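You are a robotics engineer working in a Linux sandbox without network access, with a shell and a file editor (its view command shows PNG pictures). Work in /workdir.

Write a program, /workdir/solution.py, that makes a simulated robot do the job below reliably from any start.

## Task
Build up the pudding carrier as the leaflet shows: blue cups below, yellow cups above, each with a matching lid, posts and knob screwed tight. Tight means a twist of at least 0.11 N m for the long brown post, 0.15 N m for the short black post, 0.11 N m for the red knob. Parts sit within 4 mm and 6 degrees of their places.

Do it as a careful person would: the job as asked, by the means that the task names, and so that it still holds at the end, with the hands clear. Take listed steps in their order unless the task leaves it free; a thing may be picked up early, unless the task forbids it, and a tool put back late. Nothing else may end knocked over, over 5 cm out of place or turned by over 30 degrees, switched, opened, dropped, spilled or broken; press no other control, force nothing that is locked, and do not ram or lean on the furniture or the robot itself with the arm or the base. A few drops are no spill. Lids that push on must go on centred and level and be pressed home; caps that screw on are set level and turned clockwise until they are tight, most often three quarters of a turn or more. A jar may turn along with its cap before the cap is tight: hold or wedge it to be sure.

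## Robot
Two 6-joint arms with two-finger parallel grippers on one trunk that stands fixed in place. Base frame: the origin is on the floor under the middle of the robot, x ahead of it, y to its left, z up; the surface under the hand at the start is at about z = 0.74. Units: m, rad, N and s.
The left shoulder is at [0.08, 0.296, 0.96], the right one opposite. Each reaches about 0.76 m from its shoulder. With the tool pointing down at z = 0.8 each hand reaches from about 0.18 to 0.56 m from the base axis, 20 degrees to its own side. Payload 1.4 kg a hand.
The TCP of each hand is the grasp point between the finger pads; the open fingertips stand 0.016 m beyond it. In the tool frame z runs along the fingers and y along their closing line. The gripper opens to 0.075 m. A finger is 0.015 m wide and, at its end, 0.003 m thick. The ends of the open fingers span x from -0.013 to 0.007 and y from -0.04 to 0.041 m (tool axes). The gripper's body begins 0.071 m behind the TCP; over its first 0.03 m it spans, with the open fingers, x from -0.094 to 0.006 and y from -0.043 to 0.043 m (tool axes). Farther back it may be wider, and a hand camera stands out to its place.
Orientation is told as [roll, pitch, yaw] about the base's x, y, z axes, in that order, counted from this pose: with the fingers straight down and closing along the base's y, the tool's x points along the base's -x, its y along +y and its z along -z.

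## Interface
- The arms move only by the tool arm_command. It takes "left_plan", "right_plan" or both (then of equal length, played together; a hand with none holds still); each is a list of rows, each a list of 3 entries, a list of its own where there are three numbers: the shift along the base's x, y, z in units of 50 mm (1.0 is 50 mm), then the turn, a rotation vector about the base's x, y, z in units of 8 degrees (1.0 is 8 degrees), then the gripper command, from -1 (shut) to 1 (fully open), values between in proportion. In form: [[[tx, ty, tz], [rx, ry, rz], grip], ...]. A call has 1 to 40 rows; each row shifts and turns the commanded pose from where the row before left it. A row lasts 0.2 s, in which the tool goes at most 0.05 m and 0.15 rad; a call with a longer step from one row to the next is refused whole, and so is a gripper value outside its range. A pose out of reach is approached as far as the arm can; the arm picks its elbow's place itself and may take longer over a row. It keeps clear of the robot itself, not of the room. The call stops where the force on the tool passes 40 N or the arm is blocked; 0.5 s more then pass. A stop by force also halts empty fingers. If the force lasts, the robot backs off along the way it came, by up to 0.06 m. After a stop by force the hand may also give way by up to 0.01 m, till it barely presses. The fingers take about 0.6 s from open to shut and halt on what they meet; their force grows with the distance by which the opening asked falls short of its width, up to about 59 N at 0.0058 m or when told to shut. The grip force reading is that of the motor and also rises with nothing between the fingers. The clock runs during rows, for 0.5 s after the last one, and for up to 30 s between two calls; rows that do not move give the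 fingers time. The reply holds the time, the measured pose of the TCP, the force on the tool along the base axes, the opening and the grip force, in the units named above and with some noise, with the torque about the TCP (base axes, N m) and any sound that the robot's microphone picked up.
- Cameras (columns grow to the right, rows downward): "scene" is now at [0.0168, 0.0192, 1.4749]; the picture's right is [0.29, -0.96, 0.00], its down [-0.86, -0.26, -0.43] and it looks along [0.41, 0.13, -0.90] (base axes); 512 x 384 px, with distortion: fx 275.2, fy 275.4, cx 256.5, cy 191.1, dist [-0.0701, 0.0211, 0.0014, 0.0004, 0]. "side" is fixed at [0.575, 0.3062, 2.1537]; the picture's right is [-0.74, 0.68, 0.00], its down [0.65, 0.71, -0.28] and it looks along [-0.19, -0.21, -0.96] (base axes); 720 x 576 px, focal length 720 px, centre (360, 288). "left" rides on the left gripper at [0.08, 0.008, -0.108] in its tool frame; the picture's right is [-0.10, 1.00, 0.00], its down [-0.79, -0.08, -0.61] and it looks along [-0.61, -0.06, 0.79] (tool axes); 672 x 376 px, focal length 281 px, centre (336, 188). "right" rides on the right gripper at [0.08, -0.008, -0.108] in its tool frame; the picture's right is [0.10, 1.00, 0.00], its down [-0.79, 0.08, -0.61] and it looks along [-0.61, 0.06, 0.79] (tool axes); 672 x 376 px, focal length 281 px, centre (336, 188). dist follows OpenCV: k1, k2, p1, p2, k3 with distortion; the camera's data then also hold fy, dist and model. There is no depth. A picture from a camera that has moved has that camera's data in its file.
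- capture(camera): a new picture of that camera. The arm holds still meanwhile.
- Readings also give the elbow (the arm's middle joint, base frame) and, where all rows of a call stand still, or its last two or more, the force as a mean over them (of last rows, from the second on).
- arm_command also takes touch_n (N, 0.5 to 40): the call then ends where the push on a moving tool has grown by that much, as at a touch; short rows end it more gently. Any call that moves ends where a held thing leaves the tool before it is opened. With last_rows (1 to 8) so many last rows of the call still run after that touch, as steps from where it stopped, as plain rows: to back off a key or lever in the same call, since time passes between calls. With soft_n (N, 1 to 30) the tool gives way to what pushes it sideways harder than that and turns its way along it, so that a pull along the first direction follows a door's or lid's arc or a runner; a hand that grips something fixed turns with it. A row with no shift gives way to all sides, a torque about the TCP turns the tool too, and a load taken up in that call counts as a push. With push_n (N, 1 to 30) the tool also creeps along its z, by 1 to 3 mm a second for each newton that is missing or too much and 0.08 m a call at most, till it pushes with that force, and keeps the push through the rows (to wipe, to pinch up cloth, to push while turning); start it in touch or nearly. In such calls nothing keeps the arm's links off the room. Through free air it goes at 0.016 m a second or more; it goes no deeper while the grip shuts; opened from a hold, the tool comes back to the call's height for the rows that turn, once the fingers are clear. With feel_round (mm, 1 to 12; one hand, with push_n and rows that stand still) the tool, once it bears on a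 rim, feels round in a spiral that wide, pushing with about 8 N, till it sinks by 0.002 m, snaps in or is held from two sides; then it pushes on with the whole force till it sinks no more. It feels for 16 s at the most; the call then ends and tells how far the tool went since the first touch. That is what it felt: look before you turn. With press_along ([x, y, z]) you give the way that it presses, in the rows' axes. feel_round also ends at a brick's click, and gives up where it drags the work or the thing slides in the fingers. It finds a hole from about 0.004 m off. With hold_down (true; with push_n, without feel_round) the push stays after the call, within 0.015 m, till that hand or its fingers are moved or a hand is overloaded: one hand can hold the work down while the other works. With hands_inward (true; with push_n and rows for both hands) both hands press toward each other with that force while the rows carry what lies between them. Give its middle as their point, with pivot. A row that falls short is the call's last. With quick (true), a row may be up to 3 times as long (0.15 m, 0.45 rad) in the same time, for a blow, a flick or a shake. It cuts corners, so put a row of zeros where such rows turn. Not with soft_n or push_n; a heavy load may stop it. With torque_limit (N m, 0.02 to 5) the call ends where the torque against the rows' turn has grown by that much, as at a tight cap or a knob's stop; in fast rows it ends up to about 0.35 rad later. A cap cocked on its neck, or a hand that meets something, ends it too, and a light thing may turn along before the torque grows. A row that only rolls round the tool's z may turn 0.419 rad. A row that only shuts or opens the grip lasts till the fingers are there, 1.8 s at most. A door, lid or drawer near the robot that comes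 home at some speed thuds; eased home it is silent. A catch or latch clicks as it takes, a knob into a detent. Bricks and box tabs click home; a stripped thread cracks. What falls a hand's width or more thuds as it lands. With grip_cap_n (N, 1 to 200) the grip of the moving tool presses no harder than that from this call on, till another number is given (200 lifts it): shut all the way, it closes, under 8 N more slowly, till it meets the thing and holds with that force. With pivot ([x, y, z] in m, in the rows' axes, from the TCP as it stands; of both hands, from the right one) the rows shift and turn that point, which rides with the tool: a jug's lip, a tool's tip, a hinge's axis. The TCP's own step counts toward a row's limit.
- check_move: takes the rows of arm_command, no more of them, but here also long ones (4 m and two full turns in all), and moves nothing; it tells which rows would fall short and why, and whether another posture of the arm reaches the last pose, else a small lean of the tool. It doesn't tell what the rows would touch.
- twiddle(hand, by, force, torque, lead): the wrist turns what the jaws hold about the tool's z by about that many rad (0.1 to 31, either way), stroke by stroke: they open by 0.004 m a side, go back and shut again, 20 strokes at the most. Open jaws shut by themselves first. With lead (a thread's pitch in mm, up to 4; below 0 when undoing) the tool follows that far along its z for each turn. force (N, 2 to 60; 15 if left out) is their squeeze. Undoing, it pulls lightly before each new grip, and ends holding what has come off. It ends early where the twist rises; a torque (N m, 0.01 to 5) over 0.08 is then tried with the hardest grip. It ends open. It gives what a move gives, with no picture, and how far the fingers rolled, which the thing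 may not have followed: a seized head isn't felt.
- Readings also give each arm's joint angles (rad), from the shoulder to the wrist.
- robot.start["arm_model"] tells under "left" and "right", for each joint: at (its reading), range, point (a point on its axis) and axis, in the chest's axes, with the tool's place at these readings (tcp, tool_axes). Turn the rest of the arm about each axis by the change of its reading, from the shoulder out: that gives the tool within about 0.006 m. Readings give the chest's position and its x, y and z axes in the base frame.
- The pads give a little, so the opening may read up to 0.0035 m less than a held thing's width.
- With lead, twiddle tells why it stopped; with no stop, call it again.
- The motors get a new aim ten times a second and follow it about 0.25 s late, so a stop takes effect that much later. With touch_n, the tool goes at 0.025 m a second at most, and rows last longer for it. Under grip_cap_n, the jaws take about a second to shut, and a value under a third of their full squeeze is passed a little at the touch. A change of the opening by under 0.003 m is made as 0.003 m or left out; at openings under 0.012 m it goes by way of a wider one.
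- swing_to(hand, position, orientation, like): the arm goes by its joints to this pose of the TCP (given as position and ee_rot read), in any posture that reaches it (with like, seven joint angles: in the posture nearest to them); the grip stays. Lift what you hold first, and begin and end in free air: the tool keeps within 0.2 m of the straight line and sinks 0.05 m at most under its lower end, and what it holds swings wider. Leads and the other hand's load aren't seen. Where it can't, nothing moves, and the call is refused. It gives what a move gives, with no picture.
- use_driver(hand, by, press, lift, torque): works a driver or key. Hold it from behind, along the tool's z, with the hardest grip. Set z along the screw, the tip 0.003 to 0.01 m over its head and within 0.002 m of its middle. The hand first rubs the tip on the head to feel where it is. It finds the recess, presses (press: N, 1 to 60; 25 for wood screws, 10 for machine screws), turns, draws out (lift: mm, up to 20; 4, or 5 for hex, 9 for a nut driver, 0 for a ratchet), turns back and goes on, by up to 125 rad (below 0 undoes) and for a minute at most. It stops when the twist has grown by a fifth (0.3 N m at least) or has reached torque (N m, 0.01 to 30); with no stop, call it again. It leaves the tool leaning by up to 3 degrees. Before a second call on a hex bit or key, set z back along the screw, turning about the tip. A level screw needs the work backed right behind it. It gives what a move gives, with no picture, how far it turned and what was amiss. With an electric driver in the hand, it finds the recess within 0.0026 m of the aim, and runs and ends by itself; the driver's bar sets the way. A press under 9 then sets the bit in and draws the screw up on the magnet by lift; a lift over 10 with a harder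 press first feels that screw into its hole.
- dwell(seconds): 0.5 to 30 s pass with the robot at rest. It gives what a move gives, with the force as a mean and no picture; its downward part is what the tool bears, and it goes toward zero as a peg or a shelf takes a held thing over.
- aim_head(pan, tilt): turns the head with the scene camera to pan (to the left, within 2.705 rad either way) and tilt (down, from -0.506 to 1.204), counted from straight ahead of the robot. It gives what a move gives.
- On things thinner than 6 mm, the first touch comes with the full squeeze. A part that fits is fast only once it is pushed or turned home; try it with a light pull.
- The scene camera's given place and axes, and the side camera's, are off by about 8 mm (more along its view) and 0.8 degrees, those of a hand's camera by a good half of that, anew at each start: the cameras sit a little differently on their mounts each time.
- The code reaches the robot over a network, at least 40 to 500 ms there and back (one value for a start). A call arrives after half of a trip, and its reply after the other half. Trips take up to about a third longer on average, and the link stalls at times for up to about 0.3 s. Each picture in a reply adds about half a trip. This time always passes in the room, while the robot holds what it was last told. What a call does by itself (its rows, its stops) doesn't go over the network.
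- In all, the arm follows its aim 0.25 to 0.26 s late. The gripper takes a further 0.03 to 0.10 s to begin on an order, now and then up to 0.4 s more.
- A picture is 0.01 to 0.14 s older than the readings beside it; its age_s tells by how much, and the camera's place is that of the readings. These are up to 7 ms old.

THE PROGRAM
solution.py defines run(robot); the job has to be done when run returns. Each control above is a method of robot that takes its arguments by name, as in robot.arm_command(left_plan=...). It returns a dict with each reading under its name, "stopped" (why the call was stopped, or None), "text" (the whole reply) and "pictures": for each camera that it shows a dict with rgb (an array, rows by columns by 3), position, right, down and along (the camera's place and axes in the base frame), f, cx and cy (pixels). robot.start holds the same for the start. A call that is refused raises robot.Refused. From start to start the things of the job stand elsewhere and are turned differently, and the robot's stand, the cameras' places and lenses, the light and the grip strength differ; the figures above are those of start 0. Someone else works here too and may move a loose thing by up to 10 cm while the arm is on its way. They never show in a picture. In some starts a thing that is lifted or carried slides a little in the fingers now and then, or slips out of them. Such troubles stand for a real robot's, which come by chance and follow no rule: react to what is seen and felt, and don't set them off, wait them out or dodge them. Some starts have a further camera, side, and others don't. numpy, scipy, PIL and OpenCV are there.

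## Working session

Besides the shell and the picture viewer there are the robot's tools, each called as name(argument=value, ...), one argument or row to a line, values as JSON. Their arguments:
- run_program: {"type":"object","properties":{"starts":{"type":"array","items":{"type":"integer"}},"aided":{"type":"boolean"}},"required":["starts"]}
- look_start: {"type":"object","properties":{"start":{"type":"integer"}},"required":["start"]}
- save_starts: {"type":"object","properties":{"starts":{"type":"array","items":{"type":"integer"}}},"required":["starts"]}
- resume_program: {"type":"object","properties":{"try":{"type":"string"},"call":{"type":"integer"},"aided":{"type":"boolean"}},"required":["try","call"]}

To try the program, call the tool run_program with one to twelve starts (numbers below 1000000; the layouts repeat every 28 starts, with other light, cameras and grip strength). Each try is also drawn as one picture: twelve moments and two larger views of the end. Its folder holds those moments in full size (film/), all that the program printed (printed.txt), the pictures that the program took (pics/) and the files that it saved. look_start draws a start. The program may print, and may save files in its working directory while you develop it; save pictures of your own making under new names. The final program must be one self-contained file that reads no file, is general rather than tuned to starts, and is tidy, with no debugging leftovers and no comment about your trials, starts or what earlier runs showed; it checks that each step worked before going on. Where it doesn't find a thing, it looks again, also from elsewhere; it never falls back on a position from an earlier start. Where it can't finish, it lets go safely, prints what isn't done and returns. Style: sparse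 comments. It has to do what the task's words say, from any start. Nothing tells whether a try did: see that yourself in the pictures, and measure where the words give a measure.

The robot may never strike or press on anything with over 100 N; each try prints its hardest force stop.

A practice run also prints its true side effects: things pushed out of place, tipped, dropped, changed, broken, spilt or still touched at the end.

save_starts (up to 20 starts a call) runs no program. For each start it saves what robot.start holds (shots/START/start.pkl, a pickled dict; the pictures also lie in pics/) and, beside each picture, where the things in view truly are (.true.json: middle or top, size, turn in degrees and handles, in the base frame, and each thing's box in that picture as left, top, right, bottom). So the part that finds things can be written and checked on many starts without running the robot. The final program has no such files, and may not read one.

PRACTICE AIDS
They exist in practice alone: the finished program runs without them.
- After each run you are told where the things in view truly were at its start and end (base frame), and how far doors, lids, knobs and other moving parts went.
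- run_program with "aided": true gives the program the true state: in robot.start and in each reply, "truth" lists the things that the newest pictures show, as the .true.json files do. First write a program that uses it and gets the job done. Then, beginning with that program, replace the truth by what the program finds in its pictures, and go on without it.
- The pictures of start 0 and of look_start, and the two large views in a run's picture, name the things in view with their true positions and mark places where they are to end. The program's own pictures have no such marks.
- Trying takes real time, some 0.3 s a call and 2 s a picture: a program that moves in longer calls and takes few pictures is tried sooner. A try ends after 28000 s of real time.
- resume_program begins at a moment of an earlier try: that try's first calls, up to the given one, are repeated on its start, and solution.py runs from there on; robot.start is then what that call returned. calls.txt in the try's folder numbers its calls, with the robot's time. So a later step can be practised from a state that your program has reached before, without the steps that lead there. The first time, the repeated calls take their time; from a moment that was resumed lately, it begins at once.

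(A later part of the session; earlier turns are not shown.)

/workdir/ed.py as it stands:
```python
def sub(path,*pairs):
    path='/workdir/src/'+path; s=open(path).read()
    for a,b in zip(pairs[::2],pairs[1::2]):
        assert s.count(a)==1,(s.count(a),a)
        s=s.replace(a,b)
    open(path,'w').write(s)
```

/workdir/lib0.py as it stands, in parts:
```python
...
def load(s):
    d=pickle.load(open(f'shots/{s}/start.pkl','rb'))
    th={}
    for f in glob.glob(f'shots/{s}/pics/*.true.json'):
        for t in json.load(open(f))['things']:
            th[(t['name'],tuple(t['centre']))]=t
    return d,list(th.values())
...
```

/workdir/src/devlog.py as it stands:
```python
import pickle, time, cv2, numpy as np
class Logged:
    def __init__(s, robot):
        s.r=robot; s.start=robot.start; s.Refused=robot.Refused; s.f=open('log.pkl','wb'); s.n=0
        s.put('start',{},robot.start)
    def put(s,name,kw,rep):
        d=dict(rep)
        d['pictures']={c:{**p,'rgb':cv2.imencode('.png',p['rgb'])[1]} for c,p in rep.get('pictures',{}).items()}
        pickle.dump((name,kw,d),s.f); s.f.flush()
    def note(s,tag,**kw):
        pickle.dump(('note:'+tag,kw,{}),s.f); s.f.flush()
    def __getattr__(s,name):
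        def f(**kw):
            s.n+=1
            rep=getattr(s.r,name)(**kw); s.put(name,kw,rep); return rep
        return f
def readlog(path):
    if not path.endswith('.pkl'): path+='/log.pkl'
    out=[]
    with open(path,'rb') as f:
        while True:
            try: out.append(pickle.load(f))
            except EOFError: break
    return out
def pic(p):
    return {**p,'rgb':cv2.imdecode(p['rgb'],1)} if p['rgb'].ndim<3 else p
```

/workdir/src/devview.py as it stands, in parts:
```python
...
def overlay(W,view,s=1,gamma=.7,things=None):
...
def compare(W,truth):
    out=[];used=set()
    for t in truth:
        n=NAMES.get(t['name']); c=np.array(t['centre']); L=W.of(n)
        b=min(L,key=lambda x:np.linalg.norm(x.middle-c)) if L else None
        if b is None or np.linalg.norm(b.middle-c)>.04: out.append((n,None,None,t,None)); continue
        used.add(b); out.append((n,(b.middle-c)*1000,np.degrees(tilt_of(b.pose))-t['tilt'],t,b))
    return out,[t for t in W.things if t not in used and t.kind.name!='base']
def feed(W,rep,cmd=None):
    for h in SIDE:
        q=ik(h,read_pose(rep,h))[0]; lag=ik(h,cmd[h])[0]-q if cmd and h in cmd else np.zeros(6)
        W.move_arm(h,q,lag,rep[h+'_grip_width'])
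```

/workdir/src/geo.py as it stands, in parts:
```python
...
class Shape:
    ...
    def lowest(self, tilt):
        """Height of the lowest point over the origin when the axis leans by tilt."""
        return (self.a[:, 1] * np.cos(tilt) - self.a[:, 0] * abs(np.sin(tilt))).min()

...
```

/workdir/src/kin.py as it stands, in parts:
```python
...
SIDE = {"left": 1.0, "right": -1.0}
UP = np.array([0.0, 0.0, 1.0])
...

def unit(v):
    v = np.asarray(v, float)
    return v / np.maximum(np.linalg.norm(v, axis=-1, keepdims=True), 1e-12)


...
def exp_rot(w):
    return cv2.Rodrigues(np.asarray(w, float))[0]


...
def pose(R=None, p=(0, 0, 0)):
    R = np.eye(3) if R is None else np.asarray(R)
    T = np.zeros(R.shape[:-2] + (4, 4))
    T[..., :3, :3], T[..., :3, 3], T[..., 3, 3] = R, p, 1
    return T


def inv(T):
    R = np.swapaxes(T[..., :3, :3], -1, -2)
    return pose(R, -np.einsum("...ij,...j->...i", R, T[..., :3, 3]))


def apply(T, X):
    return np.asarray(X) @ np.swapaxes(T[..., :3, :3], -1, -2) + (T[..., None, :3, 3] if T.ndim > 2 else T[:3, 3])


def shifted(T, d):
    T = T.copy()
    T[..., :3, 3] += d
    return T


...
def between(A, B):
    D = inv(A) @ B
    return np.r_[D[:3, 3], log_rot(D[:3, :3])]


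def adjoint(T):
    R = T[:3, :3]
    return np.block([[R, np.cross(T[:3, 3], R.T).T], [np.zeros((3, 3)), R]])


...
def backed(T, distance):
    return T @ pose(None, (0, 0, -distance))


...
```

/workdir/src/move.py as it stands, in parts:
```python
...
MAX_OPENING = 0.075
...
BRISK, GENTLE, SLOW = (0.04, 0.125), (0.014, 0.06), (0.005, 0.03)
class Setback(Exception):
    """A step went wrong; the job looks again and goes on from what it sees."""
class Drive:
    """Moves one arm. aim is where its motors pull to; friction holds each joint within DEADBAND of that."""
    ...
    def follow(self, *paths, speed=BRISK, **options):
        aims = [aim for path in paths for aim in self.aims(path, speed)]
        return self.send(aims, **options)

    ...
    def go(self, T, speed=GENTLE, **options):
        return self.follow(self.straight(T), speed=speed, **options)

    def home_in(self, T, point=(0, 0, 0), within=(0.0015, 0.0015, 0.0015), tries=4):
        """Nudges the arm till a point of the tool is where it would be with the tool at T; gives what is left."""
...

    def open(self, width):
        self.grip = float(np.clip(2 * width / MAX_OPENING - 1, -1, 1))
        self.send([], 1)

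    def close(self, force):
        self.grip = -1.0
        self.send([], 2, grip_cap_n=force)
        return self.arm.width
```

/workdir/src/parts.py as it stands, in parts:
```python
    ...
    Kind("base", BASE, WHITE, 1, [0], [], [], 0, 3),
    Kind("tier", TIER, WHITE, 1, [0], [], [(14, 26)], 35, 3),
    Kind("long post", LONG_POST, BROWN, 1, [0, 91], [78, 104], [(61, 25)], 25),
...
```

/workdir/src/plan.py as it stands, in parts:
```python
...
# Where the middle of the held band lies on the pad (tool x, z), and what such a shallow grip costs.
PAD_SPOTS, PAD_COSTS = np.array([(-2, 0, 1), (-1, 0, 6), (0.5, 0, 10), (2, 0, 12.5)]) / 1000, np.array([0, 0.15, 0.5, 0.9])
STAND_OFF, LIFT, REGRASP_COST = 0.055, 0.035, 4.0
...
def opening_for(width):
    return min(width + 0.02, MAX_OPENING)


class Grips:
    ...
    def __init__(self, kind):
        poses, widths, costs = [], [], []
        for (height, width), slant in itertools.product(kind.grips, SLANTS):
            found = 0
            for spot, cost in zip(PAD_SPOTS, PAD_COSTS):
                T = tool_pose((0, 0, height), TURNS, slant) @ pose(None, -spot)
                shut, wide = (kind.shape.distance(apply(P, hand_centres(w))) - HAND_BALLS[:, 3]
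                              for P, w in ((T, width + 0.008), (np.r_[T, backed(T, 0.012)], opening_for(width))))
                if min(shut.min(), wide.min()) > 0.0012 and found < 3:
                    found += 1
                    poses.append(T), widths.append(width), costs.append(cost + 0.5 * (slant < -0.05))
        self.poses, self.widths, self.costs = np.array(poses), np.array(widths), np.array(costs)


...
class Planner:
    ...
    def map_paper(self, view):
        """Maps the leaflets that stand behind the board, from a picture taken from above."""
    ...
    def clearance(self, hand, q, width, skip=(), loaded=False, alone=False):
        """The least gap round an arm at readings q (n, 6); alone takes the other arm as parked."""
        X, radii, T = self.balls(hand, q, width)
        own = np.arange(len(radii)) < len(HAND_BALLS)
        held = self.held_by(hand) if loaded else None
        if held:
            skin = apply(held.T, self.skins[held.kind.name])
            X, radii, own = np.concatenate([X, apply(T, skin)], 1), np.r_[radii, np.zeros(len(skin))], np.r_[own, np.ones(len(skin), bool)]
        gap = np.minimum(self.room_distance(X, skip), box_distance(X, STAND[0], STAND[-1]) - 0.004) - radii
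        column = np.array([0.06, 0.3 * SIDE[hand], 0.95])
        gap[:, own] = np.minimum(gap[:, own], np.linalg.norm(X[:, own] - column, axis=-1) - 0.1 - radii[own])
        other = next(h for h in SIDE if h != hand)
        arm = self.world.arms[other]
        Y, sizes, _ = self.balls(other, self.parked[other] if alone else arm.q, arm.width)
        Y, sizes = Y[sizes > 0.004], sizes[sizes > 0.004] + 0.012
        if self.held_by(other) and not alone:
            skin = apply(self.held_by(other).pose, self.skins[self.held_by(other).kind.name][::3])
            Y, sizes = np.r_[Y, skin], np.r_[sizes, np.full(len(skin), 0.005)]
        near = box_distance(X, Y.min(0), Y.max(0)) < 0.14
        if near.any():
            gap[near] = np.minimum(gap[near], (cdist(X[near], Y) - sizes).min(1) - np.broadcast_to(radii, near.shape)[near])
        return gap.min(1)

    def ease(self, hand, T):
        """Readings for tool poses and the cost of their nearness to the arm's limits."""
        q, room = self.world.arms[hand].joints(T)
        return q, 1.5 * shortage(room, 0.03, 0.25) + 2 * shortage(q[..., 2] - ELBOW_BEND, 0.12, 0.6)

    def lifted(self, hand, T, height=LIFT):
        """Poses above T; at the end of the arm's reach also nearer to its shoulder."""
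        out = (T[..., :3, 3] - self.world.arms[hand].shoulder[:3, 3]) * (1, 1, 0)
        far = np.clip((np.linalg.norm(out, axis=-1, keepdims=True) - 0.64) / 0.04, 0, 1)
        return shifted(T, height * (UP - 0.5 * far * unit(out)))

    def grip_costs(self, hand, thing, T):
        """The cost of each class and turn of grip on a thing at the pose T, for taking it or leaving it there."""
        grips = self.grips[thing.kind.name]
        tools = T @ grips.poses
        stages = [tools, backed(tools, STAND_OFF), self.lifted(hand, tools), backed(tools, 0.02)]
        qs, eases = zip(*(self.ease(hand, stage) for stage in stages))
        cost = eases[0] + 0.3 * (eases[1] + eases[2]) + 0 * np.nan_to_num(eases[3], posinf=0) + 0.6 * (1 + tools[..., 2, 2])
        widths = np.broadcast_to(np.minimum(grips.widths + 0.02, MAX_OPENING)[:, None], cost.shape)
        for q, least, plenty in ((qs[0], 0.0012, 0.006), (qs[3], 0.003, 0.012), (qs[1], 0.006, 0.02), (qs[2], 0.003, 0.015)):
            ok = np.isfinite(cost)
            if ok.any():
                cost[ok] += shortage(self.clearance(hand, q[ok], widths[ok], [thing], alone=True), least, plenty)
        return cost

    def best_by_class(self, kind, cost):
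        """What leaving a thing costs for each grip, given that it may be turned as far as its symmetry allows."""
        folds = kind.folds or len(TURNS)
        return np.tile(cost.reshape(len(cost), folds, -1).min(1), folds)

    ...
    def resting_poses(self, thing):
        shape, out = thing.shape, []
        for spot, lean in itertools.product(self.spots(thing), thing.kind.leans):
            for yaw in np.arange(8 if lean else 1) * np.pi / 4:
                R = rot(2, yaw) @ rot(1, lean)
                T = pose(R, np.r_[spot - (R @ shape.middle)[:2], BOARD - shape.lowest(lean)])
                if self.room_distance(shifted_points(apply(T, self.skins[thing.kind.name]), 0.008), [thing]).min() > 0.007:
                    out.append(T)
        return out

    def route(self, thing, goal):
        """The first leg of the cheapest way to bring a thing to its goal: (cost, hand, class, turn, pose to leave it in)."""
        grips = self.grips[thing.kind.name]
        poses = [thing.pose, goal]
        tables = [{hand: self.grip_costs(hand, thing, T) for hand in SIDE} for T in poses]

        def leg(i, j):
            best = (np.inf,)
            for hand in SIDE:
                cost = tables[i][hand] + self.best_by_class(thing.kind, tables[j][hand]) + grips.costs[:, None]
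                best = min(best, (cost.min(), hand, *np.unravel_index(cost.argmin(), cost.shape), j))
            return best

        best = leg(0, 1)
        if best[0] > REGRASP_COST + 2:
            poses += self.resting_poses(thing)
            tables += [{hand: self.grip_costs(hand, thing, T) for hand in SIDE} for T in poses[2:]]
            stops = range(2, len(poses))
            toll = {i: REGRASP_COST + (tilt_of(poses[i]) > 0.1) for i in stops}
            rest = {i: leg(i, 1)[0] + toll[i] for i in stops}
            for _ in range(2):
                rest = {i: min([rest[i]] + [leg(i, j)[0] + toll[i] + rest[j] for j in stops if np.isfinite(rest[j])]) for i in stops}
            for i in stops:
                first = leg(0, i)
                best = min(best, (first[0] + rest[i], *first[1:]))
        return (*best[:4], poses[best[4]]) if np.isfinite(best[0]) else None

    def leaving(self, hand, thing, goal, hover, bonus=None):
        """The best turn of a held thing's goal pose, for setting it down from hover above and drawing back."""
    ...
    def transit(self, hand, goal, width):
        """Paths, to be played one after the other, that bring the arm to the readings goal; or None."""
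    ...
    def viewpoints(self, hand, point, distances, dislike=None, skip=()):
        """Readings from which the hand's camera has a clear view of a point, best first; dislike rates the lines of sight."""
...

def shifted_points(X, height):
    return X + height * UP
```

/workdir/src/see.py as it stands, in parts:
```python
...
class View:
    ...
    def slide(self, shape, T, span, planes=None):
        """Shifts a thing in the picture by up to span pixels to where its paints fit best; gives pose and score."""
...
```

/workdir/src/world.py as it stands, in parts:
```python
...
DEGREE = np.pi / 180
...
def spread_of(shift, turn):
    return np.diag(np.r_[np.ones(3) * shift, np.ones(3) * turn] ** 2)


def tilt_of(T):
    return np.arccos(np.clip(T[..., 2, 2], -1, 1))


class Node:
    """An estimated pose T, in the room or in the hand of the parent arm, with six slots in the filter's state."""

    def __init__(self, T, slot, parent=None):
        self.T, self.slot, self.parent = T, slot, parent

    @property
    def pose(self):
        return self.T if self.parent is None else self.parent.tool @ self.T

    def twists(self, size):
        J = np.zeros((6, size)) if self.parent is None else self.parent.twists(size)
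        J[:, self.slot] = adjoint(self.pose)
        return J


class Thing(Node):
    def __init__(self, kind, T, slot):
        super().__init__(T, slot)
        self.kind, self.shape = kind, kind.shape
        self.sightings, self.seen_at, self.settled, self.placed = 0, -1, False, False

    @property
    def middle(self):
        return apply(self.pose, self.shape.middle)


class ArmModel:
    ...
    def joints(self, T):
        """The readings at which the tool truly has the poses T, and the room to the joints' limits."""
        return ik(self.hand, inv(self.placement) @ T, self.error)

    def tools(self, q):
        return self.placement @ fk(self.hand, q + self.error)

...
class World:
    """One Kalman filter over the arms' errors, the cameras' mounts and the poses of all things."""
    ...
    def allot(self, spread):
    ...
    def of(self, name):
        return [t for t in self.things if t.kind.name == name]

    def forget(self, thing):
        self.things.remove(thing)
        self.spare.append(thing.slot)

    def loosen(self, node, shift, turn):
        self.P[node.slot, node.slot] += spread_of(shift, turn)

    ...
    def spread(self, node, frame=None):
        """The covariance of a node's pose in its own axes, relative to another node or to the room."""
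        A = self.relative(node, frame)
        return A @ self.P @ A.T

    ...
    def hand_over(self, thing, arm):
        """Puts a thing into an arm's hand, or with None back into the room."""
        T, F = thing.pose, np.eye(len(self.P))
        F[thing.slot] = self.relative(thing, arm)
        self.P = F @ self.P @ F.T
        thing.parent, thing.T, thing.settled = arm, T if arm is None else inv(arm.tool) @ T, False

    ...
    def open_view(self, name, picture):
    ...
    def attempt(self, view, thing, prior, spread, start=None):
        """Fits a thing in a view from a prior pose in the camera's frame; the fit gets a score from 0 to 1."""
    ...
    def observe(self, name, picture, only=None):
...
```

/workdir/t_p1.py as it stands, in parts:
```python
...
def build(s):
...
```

```bash
cd /workdir; python3 - <<'E'
from ed import sub
sub('plan.py','''PAD_SPOTS, PAD_COSTS = np.array([(-2, 0, 1), (-1, 0, 6), (0.5, 0, 10), (2, 0, 12.5)]) / 1000, np.array([0, 0.15, 0.5, 0.9])''',
'''PAD_SPOTS = np.array([(-2, 0, 1), (-1, 0, 6), (0.5, 0, 10), (3.5, 0, 11), (1.5, 0, 12.5)]) / 1000
PAD_COSTS = np.array([0, 0.15, 0.5, 0.8, 0.9])''',
'''                if min(shut.min(), wide.min()) > 0.0012 and found < 3:
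                    found += 1
                    poses.append(T), widths.append(width), costs.append(cost + 0.5 * (slant < -0.05))
''','''                fits = np.minimum(shut.min(1), wide.min(1).reshape(2, -1).min(0)) > 0.001
                if fits.any() and found < 3:
                    found += fits.all()
                    poses.append(T), widths.append(width), costs.append(np.where(fits, cost + 0.5 * (slant < -0.05), np.inf))
''',
'''    return min(width + 0.02, MAX_OPENING)''','''    return np.minimum(width + 0.018, MAX_OPENING)''',
'''        qs, eases = zip(*(self.ease(hand, stage) for stage in stages))
        cost = eases[0] + 0.3 * (eases[1] + eases[2]) + 0 * np.nan_to_num(eases[3], posinf=0) + 0.6 * (1 + tools[..., 2, 2])
        widths = np.broadcast_to(np.minimum(grips.widths + 0.02, MAX_OPENING)[:, None], cost.shape)
''','''        qs, eases = zip(*(self.ease(hand, stage) for stage in stages))
        cost = eases[0] + 0.3 * (eases[1] + eases[2]) + 0.6 * (1 + tools[..., 2, 2]) + grips.costs / 2
        widths = np.broadcast_to(opening_for(grips.widths)[:, None], cost.shape)
''',
'''self.best_by_class(thing.kind, tables[j][hand]) + grips.costs[:, None]''','''self.best_by_class(thing.kind, tables[j][hand])''',
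'''        grips = self.grips[thing.kind.name]
        poses = [thing.pose, goal]''','''        poses = [thing.pose, goal]''',
'''shifted_points(apply(T, self.skins[thing.kind.name]), 0.008)''','''apply(T, self.skins[thing.kind.name]) + 0.008 * UP''',
'''

def shifted_points(X, height):
    return X + height * UP
''','')
sub('parts.py','[(14, 26)], 35','[(15, 26)], 35')
E
cat > t_p2.py <<'E'
from t_p1 import *
W,b=build(0); P=Planner(W)
for n in ['tier']:
    G=P.grips[n]
    print(n,[(int(round(np.degrees(np.arctan2(-T[0,2,0],-T[0,2,2])))),float(c.min()),int(np.isfinite(c).sum())) for T,c in zip(G.poses,G.costs)])
for s in (0,1,2,4,13):
    d,truth=load(s); W=World(); feed(W,d)
    for c in ('scene','right','left'): W.observe(c,d['pictures'][c])
    out,_=compare(W,truth)
    for n,_,_,t,est in out:
        if t['tilt']>20 and est is not None: print(s,n,t['yaw'],t['tilt'],'est az %.0f tilt %.0f'%(np.degrees(np.arctan2(est.pose[1,2],est.pose[0,2])),np.degrees(tilt_of(est.pose))))
print([t for t in truth if 'long' in t['name']])
E
python3 t_p2.py
```

```text
tier [(-40, 1.0, 3), (-40, 1.3, 3), (-40, 1.4, 9), (-30, 1.0, 3), (-30, 1.3, 3), (-30, 1.4, 12), (-20, 1.0, 6), (-20, 1.3, 9), (-20, 1.4, 12), (-10, 1.0, 6), (-10, 1.3, 9), (-10, 1.4, 24), (0, 0.8, 3), (0, 0.9, 24), (10, 0.5, 3), (10, 0.8, 12), (10, 0.9, 24), (20, 0.5, 6), (20, 0.8, 6), (20, 0.9, 24), (30, 0.5, 6), (30, 0.8, 6), (30, 0.9, 12), (40, 0.5, 6), (40, 0.8, 12), (40, 0.9, 12), (50, 0.5, 6), (50, 0.8, 18), (50, 0.9, 6), (60, 0.5, 6), (60, 0.8, 12), (60, 0.9, 6), (70, 0.5, 6), (70, 0.8, 24), (70, 0.9, 6), (80, 0.8, 24), (80, 0.9, 6), (90, 0.8, 3)]
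0 long post 9.0 90 est az -80 tilt 91
0 short post 94.0 92 est az -179 tilt 94
1 short post -13.0 93 est az -90 tilt 94
2 blue lid 13.0 32 est az 88 tilt 32
2 yellow lid -160.0 35 est az -85 tilt 142
2 short post -22.0 93 est az -25 tilt 94
4 blue lid 174.0 33 est az 87 tilt 33
4 blue lid 6.0 33 est az -175 tilt 33
4 blue lid 81.0 40 est az -93 tilt 145
4 yellow cup 6.0 88 est az 96 tilt 88
4 long post 169.0 102 est az 62 tilt 96
4 short post -130.0 106 est az 145 tilt 108
[{'name': 'long brown post', 'centre': [0.668, 0.067, 0.767], 'size': [0.028, 0.028, 0.104], 'yaw': 22.0, 'tilt': 75, 'foot_top_z': [0.74, 0.794]}]
```

```bash
cd /workdir; cat > t_tp.py <<'E'
import sys; sys.path.insert(0,'src')
from plan import *; from devview import *; from lib0 import load
B=pickle.load(open('v/bases.pkl','rb')); res={}
for s in range(28):
    d,truth=load(s); b=np.round(B[s][:2]/.05-[.6,0])*.05+[.03,0]
    views=[]
    for c in d['pictures']:
        W=World(); feed(W,d)
        if c in SIDE: continue
        views.append((W,W.open_view(c,d['pictures'][c])))
    L=[]; msg=[]
    for t in truth:
        n=NAMES[t['name']]; k=KINDS[n]; c=np.array(t['centre']); tl=np.radians(t['tilt']); r=c[:2]-b+[.02,0]
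        if t['tilt']<3 or t['tilt']>177: az=0
        elif t['tilt']<50:
            e=np.abs(r)-[.16,.38]; az=(np.pi*(r[0]<0) if e[0]>e[1] else np.sign(r[1])*np.pi/2)
        else:
            sc=[]
            azs=np.radians(t['yaw']+np.arange(24)*15)
            for az in azs:
                R=rot(2,az)@rot(1,tl); T=pose(R,c-R@k.shape.middle); tot=0
                for W,v in views:
                    st,score=v.slide(k.shape,inv(v.camera.pose)@T,9); tot+=score*1e4
                    f=W.attempt(v,Thing(k,T,None),st,spread_of(.003,.03),st)
                    if f: tot+=2*f.score
                sc.append(tot)
            az=azs[np.argmax(sc)]; msg.append('%s %d(%d)'%(n,np.argmax(sc)*15,len(views)))
        R=rot(2,az)@rot(1,tl)
        if n=='tier': R=rot(2,np.radians(t['yaw']+90))
        L.append((n,pose(R,c-R@k.shape.middle)))
    res[s]=(b,L); print(s,msg,flush=True)
pickle.dump(res,open('v/layouts.pkl','wb'))
E
time python3 t_tp.py
```

```text
0 ['long post 270(2)', 'short post 225(2)']
1 ['long post 270(2)', 'short post 105(2)']
2 ['blue cup 270(2)', 'short post 0(2)']
3 ['long post 90(2)', 'short post 225(2)']
4 ['yellow cup 0(2)', 'long post 240(2)', 'short post 270(2)']
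5 ['long post 270(2)', 'short post 255(2)']
6 ['yellow cup 255(2)', 'long post 90(2)', 'short post 180(2)']
7 ['long post 90(2)', 'short post 75(2)']
8 ['long post 0(2)', 'short post 0(2)']
9 ['long post 180(2)', 'short post 0(2)']
10 ['long post 0(2)', 'short post 180(2)', 'knob 300(2)']
11 ['long post 270(2)', 'short post 165(2)']
12 ['long post 90(2)', 'short post 75(2)']
13 ['long post 180(2)', 'short post 270(2)']
14 []
15 ['long post 270(2)']
16 ['blue cup 45(2)', 'long post 90(2)', 'short post 135(2)']
17 ['yellow cup 180(2)', 'long post 270(2)', 'short post 105(2)']
18 ['long post 270(2)', 'short post 285(2)']
19 ['yellow cup 90(2)', 'long post 0(2)', 'short post 0(2)', 'knob 270(2)']
20 ['long post 90(2)', 'short post 90(2)']
21 ['long post 180(2)', 'short post 225(2)']
22 ['yellow cup 90(2)', 'long post 90(2)', 'short post 270(2)']
23 ['long post 270(2)', 'short post 120(2)', 'knob 105(2)']
24 ['long post 345(2)', 'short post 0(2)']
25 ['blue cup 270(2)', 'long post 270(2)']
26 ['long post 90(2)', 'short post 300(2)']
27 ['long post 0(2)']
real	0m21.722s
user	0m21.811s
sys	0m0.088s
```

```bash
cd /workdir; cat > t_p1.py <<'E'
import sys; sys.path.insert(0,'src')
from plan import *; from devview import *; from lib0 import load
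import time
np.set_printoptions(precision=2,suppress=True,linewidth=200)
LAY=pickle.load(open('v/layouts.pkl','rb'))
def build(s):
    d,truth=load(s); b,L=LAY[s]
    W=World(); feed(W,d)
    def add(n,T): t=Thing(KINDS[n],T,W.allot(np.eye(6)*1e-8)); W.things.append(t); return t
    add('base',pose(None,(*b,BOARD)))
    for n,T in L:
        T=shifted(T,UP*max(0,TABLE-T[2,3]-KINDS[n].shape.lowest(tilt_of(T)))); add(n,T)
    return W,b
def steps_of(b):
    rings=[pose(None,(*(b+c/1000),0)) for c in RING_CENTRES]; tz=BASE_TOP+.072
    steps=[('long post',pose(None,(*b,BASE_TOP)))]+[('blue cup',shifted(r,BASE_TOP*UP)) for r in rings[::-1]]+[('blue lid',shifted(r,(BASE_TOP+.036)*UP)) for r in rings[::-1]]+[('tier',pose(None,(*b,tz)))]
    return steps+[('yellow cup',shifted(r,(tz+.003)*UP)) for r in rings[::-1]]+[('yellow lid',shifted(r,(tz+.039)*UP)) for r in rings[::-1]]+[('short post',pose(None,(*b,tz+.02))),('knob',pose(None,(*b,tz+.084)))]
if __name__=='__main__':
  for s in map(int,sys.argv[1:]):
    W,b=build(s); t0=time.time(); P=Planner(W); res=[]
    for n,g in steps_of(b):
        c=[(P.route(t,g),t) for t in W.of(n) if not t.placed]; ok=[x for x in c if x[0]]
        if not ok: t=c[0][1]; res.append(f'{n}:NONE'+'(%.2f,%.2f az%.0f t%.0f)'%(*t.middle[:2],np.degrees(np.arctan2(t.T[1,2],t.T[0,2])),np.degrees(tilt_of(t.T))))
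        else:
            r,t=min(ok,key=lambda x:x[0][0]); G=P.grips[n]; ph=np.degrees(np.arctan2(-G.poses[r[2],0,2,0],-G.poses[r[2],0,2,2]))
            if r[0]>4: res.append(f'{n}:{r[0]:.1f}{r[1][0]}{ph:.0f}'+('' if r[4] is g else f'via{np.degrees(tilt_of(r[4])):.0f}'))
        t.T=g; t.placed=True
    print(s,b,'%.0fs'%(time.time()-t0),' '.join(res),flush=True)
E
export OMP_NUM_THREADS=1 OPENBLAS_NUM_THREADS=1; (python3 t_p1.py $(seq 0 2 27) > v/p_a.txt &  python3 t_p1.py $(seq 1 2 27) > v/p_b.txt; wait); sort -n v/p_a.txt v/p_b.txt
```

```text
0 [0.38 0.1 ] 11s 
1 [0.53 0.05] 10s long post:NONE(0.69,0.12 az-90 t90)
2 [0.53 0.  ] 21s blue cup:NONE(0.71,0.03 az-2 t88) short post:7.8l150via93
3 [ 0.53 -0.1 ] 26s blue cup:5.7l70via88 short post:NONE(0.34,-0.18 az3 t112) knob:NONE(0.66,-0.11 az0 t0)
4 [ 0.48 -0.05] 24s long post:NONE(0.65,-0.06 az49 t102) yellow cup:5.6l110via88 short post:7.4r140via93
5 [0.53 0.  ] 16s short post:NONE(0.69,0.08 az-49 t106)
6 [0.48 0.05] 24s long post:6.9l110via91 yellow cup:6.8l110via88 short post:7.6r130via93
7 [0.48 0.05] 13s knob:NONE(0.60,0.06 az0 t0)
8 [ 0.48 -0.1 ] 15s long post:NONE(0.61,-0.01 az-81 t91) short post:NONE(0.34,-0.13 az-166 t93)
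9 [ 0.48 -0.1 ] 12s short post:7.7r140via93
10 [0.38 0.  ] 22s long post:6.5r90via91 yellow lid:NONE(0.19,0.33 az180 t37) short post:NONE(0.21,-0.05 az-29 t93) knob:NONE(0.18,-0.15 az53 t63)
11 [0.43 0.  ] 13s long post:7.3r90via91
12 [ 0.43 -0.1 ] 14s long post:6.8r120via91
13 [ 0.53 -0.05] 12s long post:NONE(0.67,0.07 az-158 t75) short post:NONE(0.61,-0.21 az-52 t92)
14 [0.48 0.05] 15s knob:NONE(0.35,-0.40 az0 t180)
15 [0.43 0.05] 11s 
16 [ 0.48 -0.05] 23s blue cup:5.8l120via88 short post:8.0r-60via93
17 [0.43 0.05] 24s yellow cup:5.5l100via88
18 [0.48 0.05] 16s 
19 [ 0.48 -0.05] 23s yellow cup:5.6l120via88
20 [ 0.48 -0.1 ] 14s short post:7.4r-100via93
21 [0.48 0.05] 15s short post:NONE(0.61,0.14 az174 t80)
22 [ 0.53 -0.1 ] 22s yellow cup:NONE(0.71,-0.05 az-2 t88) short post:8.1l-110via93
23 [0.43 0.  ] 18s long post:7.1l90via91 short post:NONE(0.55,0.07 az-167 t84)
24 [0.48 0.05] 17s short post:7.6l-110via93
25 [0.38 0.  ] 28s long post:6.9l-90via91 blue cup:6.4l110via88
26 [0.48 0.05] 13s short post:7.2r120via93
27 [0.43 0.  ] 17s long post:6.4l90via91
```

```bash
cd /workdir
head -c 1500 runs/008_start*/calls.txt | head -20; ls runs runs/008*; cat solution.py | head -30; python3 - <<'E'
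import sys; sys.path.insert(0,'src')
from devlog import *
import glob
L=readlog(glob.glob('runs/008_start*')[0])
for n,kw,d in L[1:3]: print(n,{k:(v if k not in('pictures','truth') else list(v)[:0] or len(v)) for k,v in d.items()})
E
```

```text
==> runs/008_start2/calls.txt <==
1 1.2 s arm_command
2 3.5 s arm_command
3 4.3 s arm_command
4 5.1 s arm_command
5 5.9 s arm_command
6 6.8 s arm_command
7 7.6 s arm_command
8 8.4 s arm_command
9 9.2 s arm_command
10 10.0 s arm_command
11 10.8 s arm_command
12 11.7 s arm_command
13 12.5 s arm_command
14 13.3 s arm_command
15 14.2 s arm_command
16 15.0 s arm_command
17 15.8 s arm_command
18 16.7 s arm_command
19 17.5 s arm_command
runs:
003_start1
004_start0
005_start0
006_start0
006_start2
007_start0
008_start2
008_start5

runs/008_start2:
calls.txt
film
film.png
log.pkl
pics
printed.txt
solution.py

runs/008_start5:
calls.txt
film
film.png
log.pkl
pics
printed.txt
solution.py
import sys; sys.path.insert(0,'/workdir/src')
from devlog import *
from exp0 import *
def run(robot):
    robot=Logged(robot); S=Simple(robot)
    S.play('left',S.jline('left',tool_pose([.28,.42,.97])))
    h='right'
    S.play(h,S.jline(h,tool_pose([.47,-.05,.9],.5,.6)))
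    robot.note('fine')
    for j in range(6):
        st=[.0015,.003,.002,.002,.002,.002][j]
        for d,n in ((.03,1),(st,6),(-st,16)):
            for k in range(n):
                q=ik(h,S.cmd[h])[0]; q[j]+=d
                S.play(h,[fk(h,q)],0); robot.note('step',j=j,q=q,T=read_pose(S.r,h),a=read_joints(S.r,h))
    rng=np.random.default_rng(0); q0=ik(h,S.cmd[h])[0]
    for k in range(40):
        a=ik(h,S.cmd[h])[0]; q=q0+rng.uniform(-1,1,6)*[.15,.06,.06,.1,.2,.3]
        if k%2: q=a+np.sign(q0-a)*.035
        n=int(abs(q-a).max()/.04)+1+(k%4>1)*3
        S.play(h,list(fk(h,a+(q-a)*np.arange(1,n+1)[:,None]/n)),0); robot.note('rnd',q=q,T=read_pose(S.r,h),a=read_joints(S.r,h),n=n)
        if k%5==0:
            S.play(h,[],3); robot.note('rest',q=q,T=read_pose(S.r,h),a=read_joints(S.r,h),n=n)
arm_command {'stopped': None, 'text': "time_s: 1.3\nleft_position: [0.2803, 0.4221, 0.9698]\nleft_ee_rot: [0.0, 0.009, -0.003]\nleft_force: [2.4, 2.0, 1.5]\nleft_mean force: [3.79, 1.89, 1.37]\nleft_torque: [0.02, 0.02, -0.03]\nleft_grip_width: 0.0751\nleft_grip_force: 0.1\nleft_joint angles: [-0.431, 0.08, 0.0, 1.785, 1.285, 1.574, -0.433]\nleft_elbow: [0.097, 0.3169, 1.2231]\nright_position: [0.3251, -0.2241, 0.9735]\nright_ee_rot: [0.007, -0.005, 0.0]\nright_force: [1.0, 0.7, -1.2]\nright_mean force: [-0.26, -0.21, -0.43]\nright_torque: [-0.02, -0.05, -0.03]\nright_grip_width: 0.0751\nright_grip_force: 0.0\nright_joint angles: [0.237, 0.169, 0.0, 1.667, 1.299, 1.564, 0.237]\nright_elbow: [0.123, -0.2849, 1.2199]\nleft joints allow a turn about the tool's z of: [1.571, -2.618]\nchest position: [-0.0002, 0.0, 0.96]\nchest axes: [[1.0, 0.0, 0.0], [0.0, 1.0, 0.0], [0.0, 0.0, 1.0]]\nhead pan, tilt: [0.195, 1.033]", 'time_s': 1.3, 'left_position': [0.2803, 0.4221, 0.9698], 'left_ee_rot':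 [0.0, 0.009, -0.003], 'left_force': [2.4, 2.0, 1.5], 'left_mean force': [3.79, 1.89, 1.37], 'left_torque': [0.02, 0.02, -0.03], 'left_grip_width': 0.0751, 'left_grip_force': 0.1, 'left_joint angles': [-0.431, 0.08, 0.0, 1.785, 1.285, 1.574, -0.433], 'left_elbow': [0.097, 0.3169, 1.2231], 'right_position': [0.3251, -0.2241, 0.9735], 'right_ee_rot': [0.007, -0.005, 0.0], 'right_force': [1.0, 0.7, -1.2], 'right_mean force': [-0.26, -0.21, -0.43], 'right_torque': [-0.02, -0.05, -0.03], 'right_grip_width': 0.0751, 'right_grip_force': 0.0, 'right_joint angles': [0.237, 0.169, 0.0, 1.667, 1.299, 1.564, 0.237], 'right_elbow': [0.123, -0.2849, 1.2199], "left joints allow a turn about the tool's z of": [1.571, -2.618], 'chest position': [-0.0002, 0.0, 0.96], 'chest axes': [[1.0, 0.0, 0.0], [0.0, 1.0, 0.0], [0.0, 0.0, 1.0]], 'head pan, tilt': [0.195, 1.033], 'truth': 16, 'pictures': 0}
note:cmd {}
```

```bash
cd /workdir; cat > src/look.py <<'E'
from plan import *
from devview import say  #dev


class Scout:
    """Gets the arms about and keeps the picture of the world up to date."""

    def __init__(self, robot):
        self.robot, self.world = robot, World()
        self.drives = {hand: Drive(robot, self.world, hand) for hand in SIDE}
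        self.planner = Planner(self.world)

    def look(self, camera, only=None):
        view = self.world.observe(camera, self.robot.capture(camera=camera)["pictures"][camera], only)
        self.robot.drawn(self.world, view)  #dev
        return view

    def parked(self, hand):
        return np.abs(self.world.arms[hand].q - self.planner.parked[hand]).max() < 0.06

    def park(self, hand):
        if not self.parked(hand):
            self.travel(hand, self.planner.parked[hand], make_way=False)

    def travel(self, hand, q, width=None, make_way=True):
        """Takes an arm through free air to the readings q, with the other arm out of the way if need be."""
        drive = self.drives[hand]
        span = max(drive.arm.width, width or 0)
        paths = self.planner.transit(hand, q, span)
        if make_way and (paths is None or len(paths) > 3) and not self.parked(other_than(hand)):
            self.park(other_than(hand))
            paths = self.planner.transit(hand, q, span)
        if paths is None:
            raise Setback(f"no free way for the {hand} arm")
        drive.follow(*paths)
        if width and abs(width - drive.opening) > 0.001:
            drive.open(width)

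    def view_from(self, hand, point, distances, dislike=None, skip=(), only=None):
        """Looks at a point with a hand's camera; tells whether there was a place to do so from."""
        for q in self.planner.viewpoints(hand, point, distances, dislike, skip)[:3]:
            if self.planner.transit(hand, q, self.world.arms[hand].width) is not None:
                self.travel(hand, q, make_way=False)
                self.look(hand, only)
                return True
        return False

    def overview(self, pan=0.0, tilt=1.05):
        self.robot.aim_head(pan=pan, tilt=tilt)
        return self.look("scene")

    def survey(self):
        """Finds the base and the parts. The same pictures tell where the arms truly are."""
        world, planner = self.world, self.planner
        for camera in ("scene", "left", "right"):
            world.observe(camera, self.robot.start["pictures"][camera])
        for hand in SIDE:
            self.park(hand)
        for pan in (0.0, 0.5, -0.5):
            view = self.overview(pan)
            if world.of("base"):
                break
        planner.map_paper(view)
        for hand, side in SIDE.items():
            for x, y, far, heading in ((0, 0, 0.26, 0), (0.08, 0.25, 0.27, -0.5), (-0.1, 0.3, 0.26, 0.5), (-0.12, 0.05, 0.25, -0.9), (0, 0, 0.2, -0.8)):
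                wish = np.array([np.cos(heading), side * np.sin(heading), -1.3])
                self.view_from(hand, planner.base + (x, side * y, 0.02), [far, far + 0.03], lambda sight: 3 * (1 - sight @ unit(wish)), world.things)
            self.confirm(hand)
            self.park(hand)
        if not world.of("base"):
            raise Setback("the base is nowhere to be seen")

    def nearer_hand(self, point):
        return "left" if point[1] > 0 else "right"

    def confirm(self, hand):
        """Takes a closer look at what has only been glimpsed on a hand's side."""
        tried = []
        while True:
            unsure = [t for t in self.world.things if t.sightings < 2 and t.parent is None and self.nearer_hand(t.middle) == hand
                      and sum(np.linalg.norm(t.middle - p) < 0.03 for p in tried) < 2]
            if not unsure:
                return
            thing = min(unsure, key=lambda t: np.linalg.norm(t.middle - self.world.arms[hand].tool[:3, 3]))
            last = self.world.arms[hand].camera.pose[:3, 3]
            tried.append(thing.middle)
            self.view_from(hand, thing.middle, [0.2, 0.24, 0.28], lambda sight: 2 * (sight @ unit(tried[-1] - last)) ** 8, [thing])

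    def search(self, name):
        """Looks all over the work area till a loose thing of some kind turns up."""
        def found():
            return [t for t in self.world.of(name) if not t.placed and t.sightings]

        for hand in SIDE:
            self.park(hand)
        self.overview()
        for hand, side in SIDE.items():
            self.confirm(hand)
            for x, y in itertools.product((-0.15, 0.02, 0.17), (0.08, 0.27, 0.46)):
                if not found():
                    self.view_from(hand, self.planner.base + (x, side * y, 0.01), [0.22, 0.26, 0.3], None, self.world.things)
                    self.confirm(hand)
            if found():
                return
            self.park(hand)
        raise Setback(f"no {name} is to be seen")
E
cat > src/handle.py <<'E'
from look import *


def gap_between(A, B):
    """How far apart two poses of a round thing are, and by what angle their axes differ."""
    return np.linalg.norm(A[:3, 3] - B[:3, 3]), np.arccos(np.clip(A[:3, 2] @ B[:3, 2], -1, 1))


class Handler(Scout):
    """Takes things up and sets them down."""

    def refind(self, thing, camera):
        """Looks at a thing again; it may turn out to lie elsewhere."""
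        middle = thing.middle
        self.look(camera)
        if thing in self.world.things:
            return thing
        near = [t for t in self.world.of(thing.kind.name) if not t.placed and np.linalg.norm(t.middle - middle) < 0.13]
        if not near:
            raise Setback(f"the {thing.kind.name} has gone from its place")
        return min(near, key=lambda t: np.linalg.norm(t.middle - middle))

    def take(self, thing, route):
        """Takes a thing up by the first leg of route(thing); gives the hand, the thing and the pose to leave it in."""
        grips = self.planner.grips[thing.kind.name]
        for _ in range(5):
            leg, planned = route(thing), thing.pose
            if leg is None:
                raise Setback(f"the {thing.kind.name} can't be gripped where it lies")
            cost, hand, grip, turn, leave = leg
            say("take", thing.kind.name, hand, thing.middle, "cost", cost, "slant", grips.slants[grip] / DEGREE, "tilt", tilt_of(thing.pose) / DEGREE)  #dev
            drive, hold = self.drives[hand], grips.poses[grip, turn]
            self.park(other_than(hand))
            self.travel(hand, drive.arm.joints(backed(thing.pose @ hold, STAND_OFF))[0], opening_for(grips.widths[grip]))
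            for distance in (0.022, 0):
                seen = self.refind(thing, hand)
                shift, lean = gap_between(seen.pose, planned)
                if seen is not thing or shift > 0.012 or lean > 0.25:
                    thing = seen
                    if not distance:
                        drive.go(backed(drive.arm.tool, 0.03))
                    break
                drive.go(backed(thing.pose @ hold, distance))
            else:
                self.grasp(drive, thing, hold, grips.widths[grip])
                return hand, thing, leave
        raise Setback(f"the {thing.kind.name} doesn't stay where it is")

    def grasp(self, drive, thing, hold, width):
        world, arm = self.world, drive.arm
        left = drive.home_in(thing.pose @ hold, within=(0.002, 0.002, 0.0015), tries=3)
        held = drive.close(thing.kind.force)
        say("  closed", held * 1000, "left", left * 1000)  #dev
        world.hand_over(thing, arm)
        self.centre_in_hand(thing, hold)
        if not -0.005 < held - width < 0.003:
            self.let_go(drive, thing, opening_for(width))
            raise Setback(f"the grip missed the {thing.kind.name}")
        drive.go(self.planner.lifted(drive.hand, arm.tool))
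        self.check_hold(drive, thing, held)

    def centre_in_hand(self, thing, hold):
        """The shutting fingers shift a thing to their middle and square it to their pads."""
        band = np.array([0, 0, apply(hold, (0, 0, 0.006))[2]])
        point, axis = apply(thing.T, band), thing.T[:3, 2]
        R = exp_rot(np.cross(axis, unit(axis * (1, 0, 1)))) @ thing.T[:3, :3]
        thing.T = pose(R, point * (1, 0, 1) - R @ band)
        lever = adjoint(pose(None, band))
        self.world.P[thing.slot, thing.slot] += lever @ spread_of(0.0012, [0.04, 0.04, 0.04 * bool(thing.kind.folds)]) @ lever.T

    def check_hold(self, drive, thing, width):
        """Measures how a thing sits in the hand, and that it still does."""
        self.look(drive.hand)
        if thing.seen_at != self.world.clock and drive.arm.width < width - 0.004:
            self.world.forget(thing)
            raise Setback(f"the {thing.kind.name} has slipped from the fingers")
        say("  in hand", thing.seen_at == self.world.clock, getattr(thing.fit, "score", 0), between(np.eye(4), thing.T) * 1000, np.sqrt(np.diag(self.world.spread(thing, drive.arm))) * 1000)  #dev

    def let_go(self, drive, thing, width):
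        drive.open(width)
        self.world.hand_over(thing, None)
        self.world.loosen(thing, 0.0015, [0.03, 0.03, 0.03 * bool(thing.kind.folds)])
        drive.go(backed(drive.arm.tool, 0.045))

    def hover(self, hand, thing, site, height):
        """Brings a held thing over the pose site(); gives a function for the tool's pose with the thing some height over it."""
        drive, width = self.drives[hand], self.world.arms[hand].width
        goal = self.planner.leaving(hand, thing, site(), height)
        if goal is None:
            raise Setback(f"the {thing.kind.name} can't be set down as it is held")
        turn = inv(site()) @ goal

        def tool(height):
            return shifted(site() @ turn, height * UP) @ inv(thing.T)

        self.travel(hand, drive.arm.joints(tool(height))[0])
        self.check_hold(drive, thing, width)
        return tool

    def set_down(self, hand, thing, site, rim):
        """Lowers a held thing into a seat whose rim is that high over the pose site(), and lets go."""
        drive, width = self.drives[hand], self.world.arms[hand].width
        tool = self.hover(hand, thing, site, rim + 0.022)
        foot = thing.T[:3, 3]
        for _ in range(3):
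            drive.go(tool(rim + 0.005))
            self.check_hold(drive, thing, width)
            left = drive.home_in(tool(rim + 0.004), foot, (0.0015, 0.0015, 0.003))
            drive.go(tool(-0.004), SLOW)
            short = (thing.pose - site())[:3, 3]
            say("  down", "left", left * 1000, "short", short * 1000)  #dev
            if short[2] < 0.003:
                break
        else:
            raise Setback(f"the {thing.kind.name} doesn't go down into its place")
        self.let_go(drive, thing, opening_for(width))
        self.look(hand)
        say("  set", thing in self.world.things, thing.seen_at == self.world.clock, (thing.pose - site())[:3, 3] * 1000, gap_between(thing.pose, site())[1] / DEGREE)  #dev
E
python3 - <<'E'
from ed import sub
sub('plan.py','''        poses, widths, costs = [], [], []
''','''        poses, widths, costs, slants = [], [], [], []
''','''poses.append(T), widths.append(width), costs''','''poses.append(T), widths.append(width), slants.append(slant), costs''',
'''self.poses, self.widths, self.costs = np.array(poses), np.array(widths), np.array(costs)''','''self.poses, self.widths, self.costs, self.slants = map(np.array, (poses, widths, costs, slants))''',
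'''        other = next(h for h in SIDE if h != hand)
        arm = self.world.arms[other]''','''        other = other_than(hand)
        arm = self.world.arms[other]''',
'''        other = next(h for h in SIDE if h != hand)
        Y,''','''        other = other_than(hand)
        Y,''')
sub('kin.py','''def unit(v):''','''def other_than(hand):
    return "left" if hand == "right" else "right"


def unit(v):''')
sub('move.py','''    def open(self, width):''','''    @property
    def opening(self):
        return (self.grip + 1) / 2 * MAX_OPENING

    def open(self, width):''')
sub('world.py','''        self.sightings, self.seen_at, self.settled, self.placed = 0, -1, False, False
''','''        self.sightings, self.seen_at, self.settled, self.placed, self.fit = 0, -1, False, False, None
''')
E
cat >> src/devview.py <<'E'
CLOCK=[None]
def say(*a):
    def f(x):
        if isinstance(x,np.ndarray): return np.array2string(x,precision=3 if np.abs(x).max()<2 and x.size==3 else 1,suppress_small=True,max_line_width=200)
        if isinstance(x,(float,np.floating)): return '%.2f'%x
        return str(x)
    r=CLOCK[0]
    with open('dev.txt','a') as o: print(('%d|%.0f'%(r.n,r.t) if r else ''),*map(f,a),file=o)
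E
cat > src/dev.py <<'E'
import os, json, traceback
from devview import *
import devview
class Dev(Logged):
    t=0
    def __init__(s,robot):
        super().__init__(robot); devview.CLOCK[0]=s; os.makedirs('o',exist_ok=True); s.truth=None
    def put(s,name,kw,rep):
        s.t=rep.get('time_s',s.t); s.truth=rep.get('truth') or getattr(s,'truth',None); super().put(name,kw,rep)
    def drawn(s,W,view):
        cv2.imwrite('o/%04d.jpg'%s.n,overlay(W,view),[cv2.IMWRITE_JPEG_QUALITY,88])
    def checkpoint(s,job,tag=''):
        job.robot=None
        for d in job.drives.values(): d.robot=None
        P=job.planner; keep=P.grips,P.skins; P.grips=P.skins=None; L=job.world.lenses; job.world.lenses={}
        pickle.dump(job,open('cp_%04d.pkl'%s.n,'wb')); P.grips,P.skins=keep; job.world.lenses=L
        s.attach(job); say('checkpoint',tag)
    def attach(s,job):
        job.robot=s
        for d in job.drives.values(): d.robot=s
    def restore(s,run,n):
        job=pickle.load(open('/workdir/runs/%s/cp_%04d.pkl'%(run,n),'rb')); s.n=n; s.attach(job)
        P=type(job.planner)(job.world); job.planner.grips,job.planner.skins=P.grips,P.skins
        for t in job.world.things: t.kind=KINDS[t.kind.name]; t.shape=t.kind.shape
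        return job
    def report(s,W):
        if s.truth:
            out,extra=compare(W,s.truth)
            say('truth:',' '.join('%s %s'%(n[:2]+n.split()[-1][:1],'MISSING' if d is None else '(%.0f %.0f %.0f %.0f)%d'%(*d,tl,b.sightings)) for n,d,tl,t,b in out),'extra',[(t.kind.name,t.middle.round(2).tolist(),t.sightings) for t in extra])
E
cat > solution.py <<'E'
import sys; sys.path.insert(0,'/workdir/src')
from handle import *
from dev import *
def run(robot):
    robot=Dev(robot); J=Handler(robot); W=J.world; P=J.planner
    try:
        J.survey(); J.look('scene'); robot.report(W); robot.checkpoint(J,'surveyed')
        base=W.of('base')[0]
        ring=lambda k: lambda: base.pose@pose(None,(*RING_CENTRES[k]/1000,.014))
        t=min(W.of('blue cup'),key=lambda t:t.middle[0]); site=ring(1)
        hand,t,leave=J.take(t,lambda t:P.route(t,site())); J.set_down(hand,t,site,.0065); t.placed=True; cup=t
        t=min(W.of('blue lid'),key=lambda t:tilt_of(t.pose)); site=lambda: cup.pose@pose(None,(0,0,.036))
        hand,t,leave=J.take(t,lambda t:P.route(t,site())); J.set_down(hand,t,site,.006); t.placed=True
        robot.checkpoint(J,'cup')
        t=W.of('long post')[0]; site=lambda: base.pose@pose(None,(0,0,.014))
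        hand,t,leave=J.take(t,lambda t:P.route(t,site())); tool=J.hover(hand,t,site,.03)
        robot.checkpoint(J,'hover')
    except Exception:
        say(traceback.format_exc())
E
```

```text
(no output)
```

run_program(
  starts=[0,2],
  aided=true,
)

```text
start 0: the program ran to its end; ended at 125 s after 87 calls; force stops 0; side effects: carrier post1 is still touched; picture: runs/009_start0/film.png
truly, at the start (base frame, m): upper tier middle [0.457, -0.136, 0.764], turned -91.0 degrees; blue pudding cup middle [0.459, 0.25, 0.775], turned -90.0 degrees; blue cup lid middle [0.34, 0.452, 0.767], turned -143.0 degrees; blue pudding cup middle [0.359, 0.337, 0.775], turned -90.0 degrees; blue cup lid middle [0.529, 0.104, 0.763], turned 137.0 degrees; blue pudding cup middle [0.227, 0.008, 0.775], turned 8.0 degrees; blue cup lid middle [0.252, -0.07, 0.767], turned 91.0 degrees; yellow pudding cup middle [0.459, 0.337, 0.775], turned -90.0 degrees; yellow cup lid middle [0.249, 0.265, 0.767], turned -151.0 degrees; yellow pudding cup middle [0.475, 0.437, 0.775], turned 58.0 degrees; yellow cup lid middle [0.23, 0.449, 0.767], turned 139.0 degrees; yellow pudding cup middle [0.35, 0.259, 0.775], turned -56.0 degrees; yellow cup lid middle [0.28, -0.268, 0.767], turned 152.0 degrees; long brown post middle [0.236, 0.167, 0.767], turned 9.0 degrees; short black post middle [0.319, -0.168, 0.766], turned 94.0 degrees; red knob middle [0.334, -0.027, 0.767], turned 175.0 degrees
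truly, at the end (base frame, m): upper tier middle [0.457, -0.136, 0.764], turned -91.0 degrees; blue pudding cup middle [0.459, 0.25, 0.775], turned -90.0 degrees; blue cup lid middle [0.408, 0.147, 0.816], turned -159.0 degrees; blue pudding cup middle [0.359, 0.337, 0.775], turned -90.0 degrees; blue cup lid middle [0.529, 0.104, 0.763], turned 137.0 degrees; blue pudding cup middle [0.407, 0.147, 0.788], turned -11.0 degrees; blue cup lid middle [0.252, -0.07, 0.767], turned 91.0 degrees; yellow pudding cup middle [0.459, 0.337, 0.775], turned -90.0 degrees; yellow cup lid middle [0.249, 0.265, 0.767], turned -151.0 degrees; yellow pudding cup middle [0.475, 0.437, 0.775], turned 58.0 degrees; yellow cup lid middle [0.23, 0.449, 0.767], turned 139.0 degrees; yellow pudding cup middle [0.35, 0.259, 0.775], turned -56.0 degrees; yellow cup lid middle [0.28, -0.268, 0.767], turned 152.0 degrees; long brown post middle [0.236, 0.166, 0.802], turned 9.0 degrees; short black post middle [0.319, -0.168, 0.766], turned 94.0 degrees; red knob middle [0.334, -0.027, 0.767], turned 175.0 degrees

start 2: the program ran to its end; ended at 124 s after 85 calls; force stops 0; side effects: carrier post1 is still touched; picture: runs/009_start2/film.png
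truly, at the start (base frame, m): upper tier middle [0.589, -0.258, 0.764], turned 13.0 degrees; blue pudding cup middle [0.712, 0.03, 0.767], turned 88.0 degrees; blue cup lid middle [0.501, 0.393, 0.762], turned 13.0 degrees; blue pudding cup middle [0.517, 0.238, 0.775], turned 83.0 degrees; blue cup lid middle [0.361, 0.13, 0.767], turned 64.0 degrees; blue pudding cup middle [0.383, -0.16, 0.775], turned 67.0 degrees; blue cup lid middle [0.376, -0.246, 0.767], turned 93.0 degrees; yellow pudding cup middle [0.629, 0.237, 0.775], turned 99.0 degrees; yellow cup lid middle [0.409, 0.237, 0.767], turned -90.0 degrees; yellow pudding cup middle [0.603, 0.342, 0.775], turned -59.0 degrees; yellow cup lid middle [0.338, 0.323, 0.762], turned -160.0 degrees; yellow pudding cup middle [0.46, 0.144, 0.775], turned 2.0 degrees; yellow cup lid middle [0.35, -0.377, 0.767], turned -149.0 degrees; long brown post middle [0.389, 0.06, 0.806], turned -90.0 degrees; short black post middle [0.405, -0.029, 0.766], turned -22.0 degrees; red knob middle [0.372, -0.086, 0.767], turned 0.0 degrees
truly, at the end (base frame, m): upper tier middle [0.589, -0.258, 0.764], turned 13.0 degrees; blue pudding cup middle [0.712, 0.03, 0.767], turned 88.0 degrees; blue cup lid middle [0.501, 0.393, 0.762], turned 13.0 degrees; blue pudding cup middle [0.517, 0.238, 0.775], turned 83.0 degrees; blue cup lid middle [0.361, 0.13, 0.767], turned 64.0 degrees; blue pudding cup middle [0.556, 0.046, 0.788], turned 127.0 degrees; blue cup lid middle [0.557, 0.046, 0.816], turned 123.0 degrees; yellow pudding cup middle [0.629, 0.237, 0.775], turned 99.0 degrees; yellow cup lid middle [0.409, 0.237, 0.767], turned -90.0 degrees; yellow pudding cup middle [0.603, 0.342, 0.775], turned -59.0 degrees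; yellow cup lid middle [0.338, 0.323, 0.762], turned -161.0 degrees; yellow pudding cup middle [0.46, 0.144, 0.775], turned 2.0 degrees; yellow cup lid middle [0.35, -0.377, 0.767], turned -149.0 degrees; long brown post middle [0.528, 0.003, 0.849], turned -29.0 degrees; short black post middle [0.407, -0.024, 0.766], turned 62.0 degrees; red knob middle [0.372, -0.086, 0.767], turned 0.0 degrees
```

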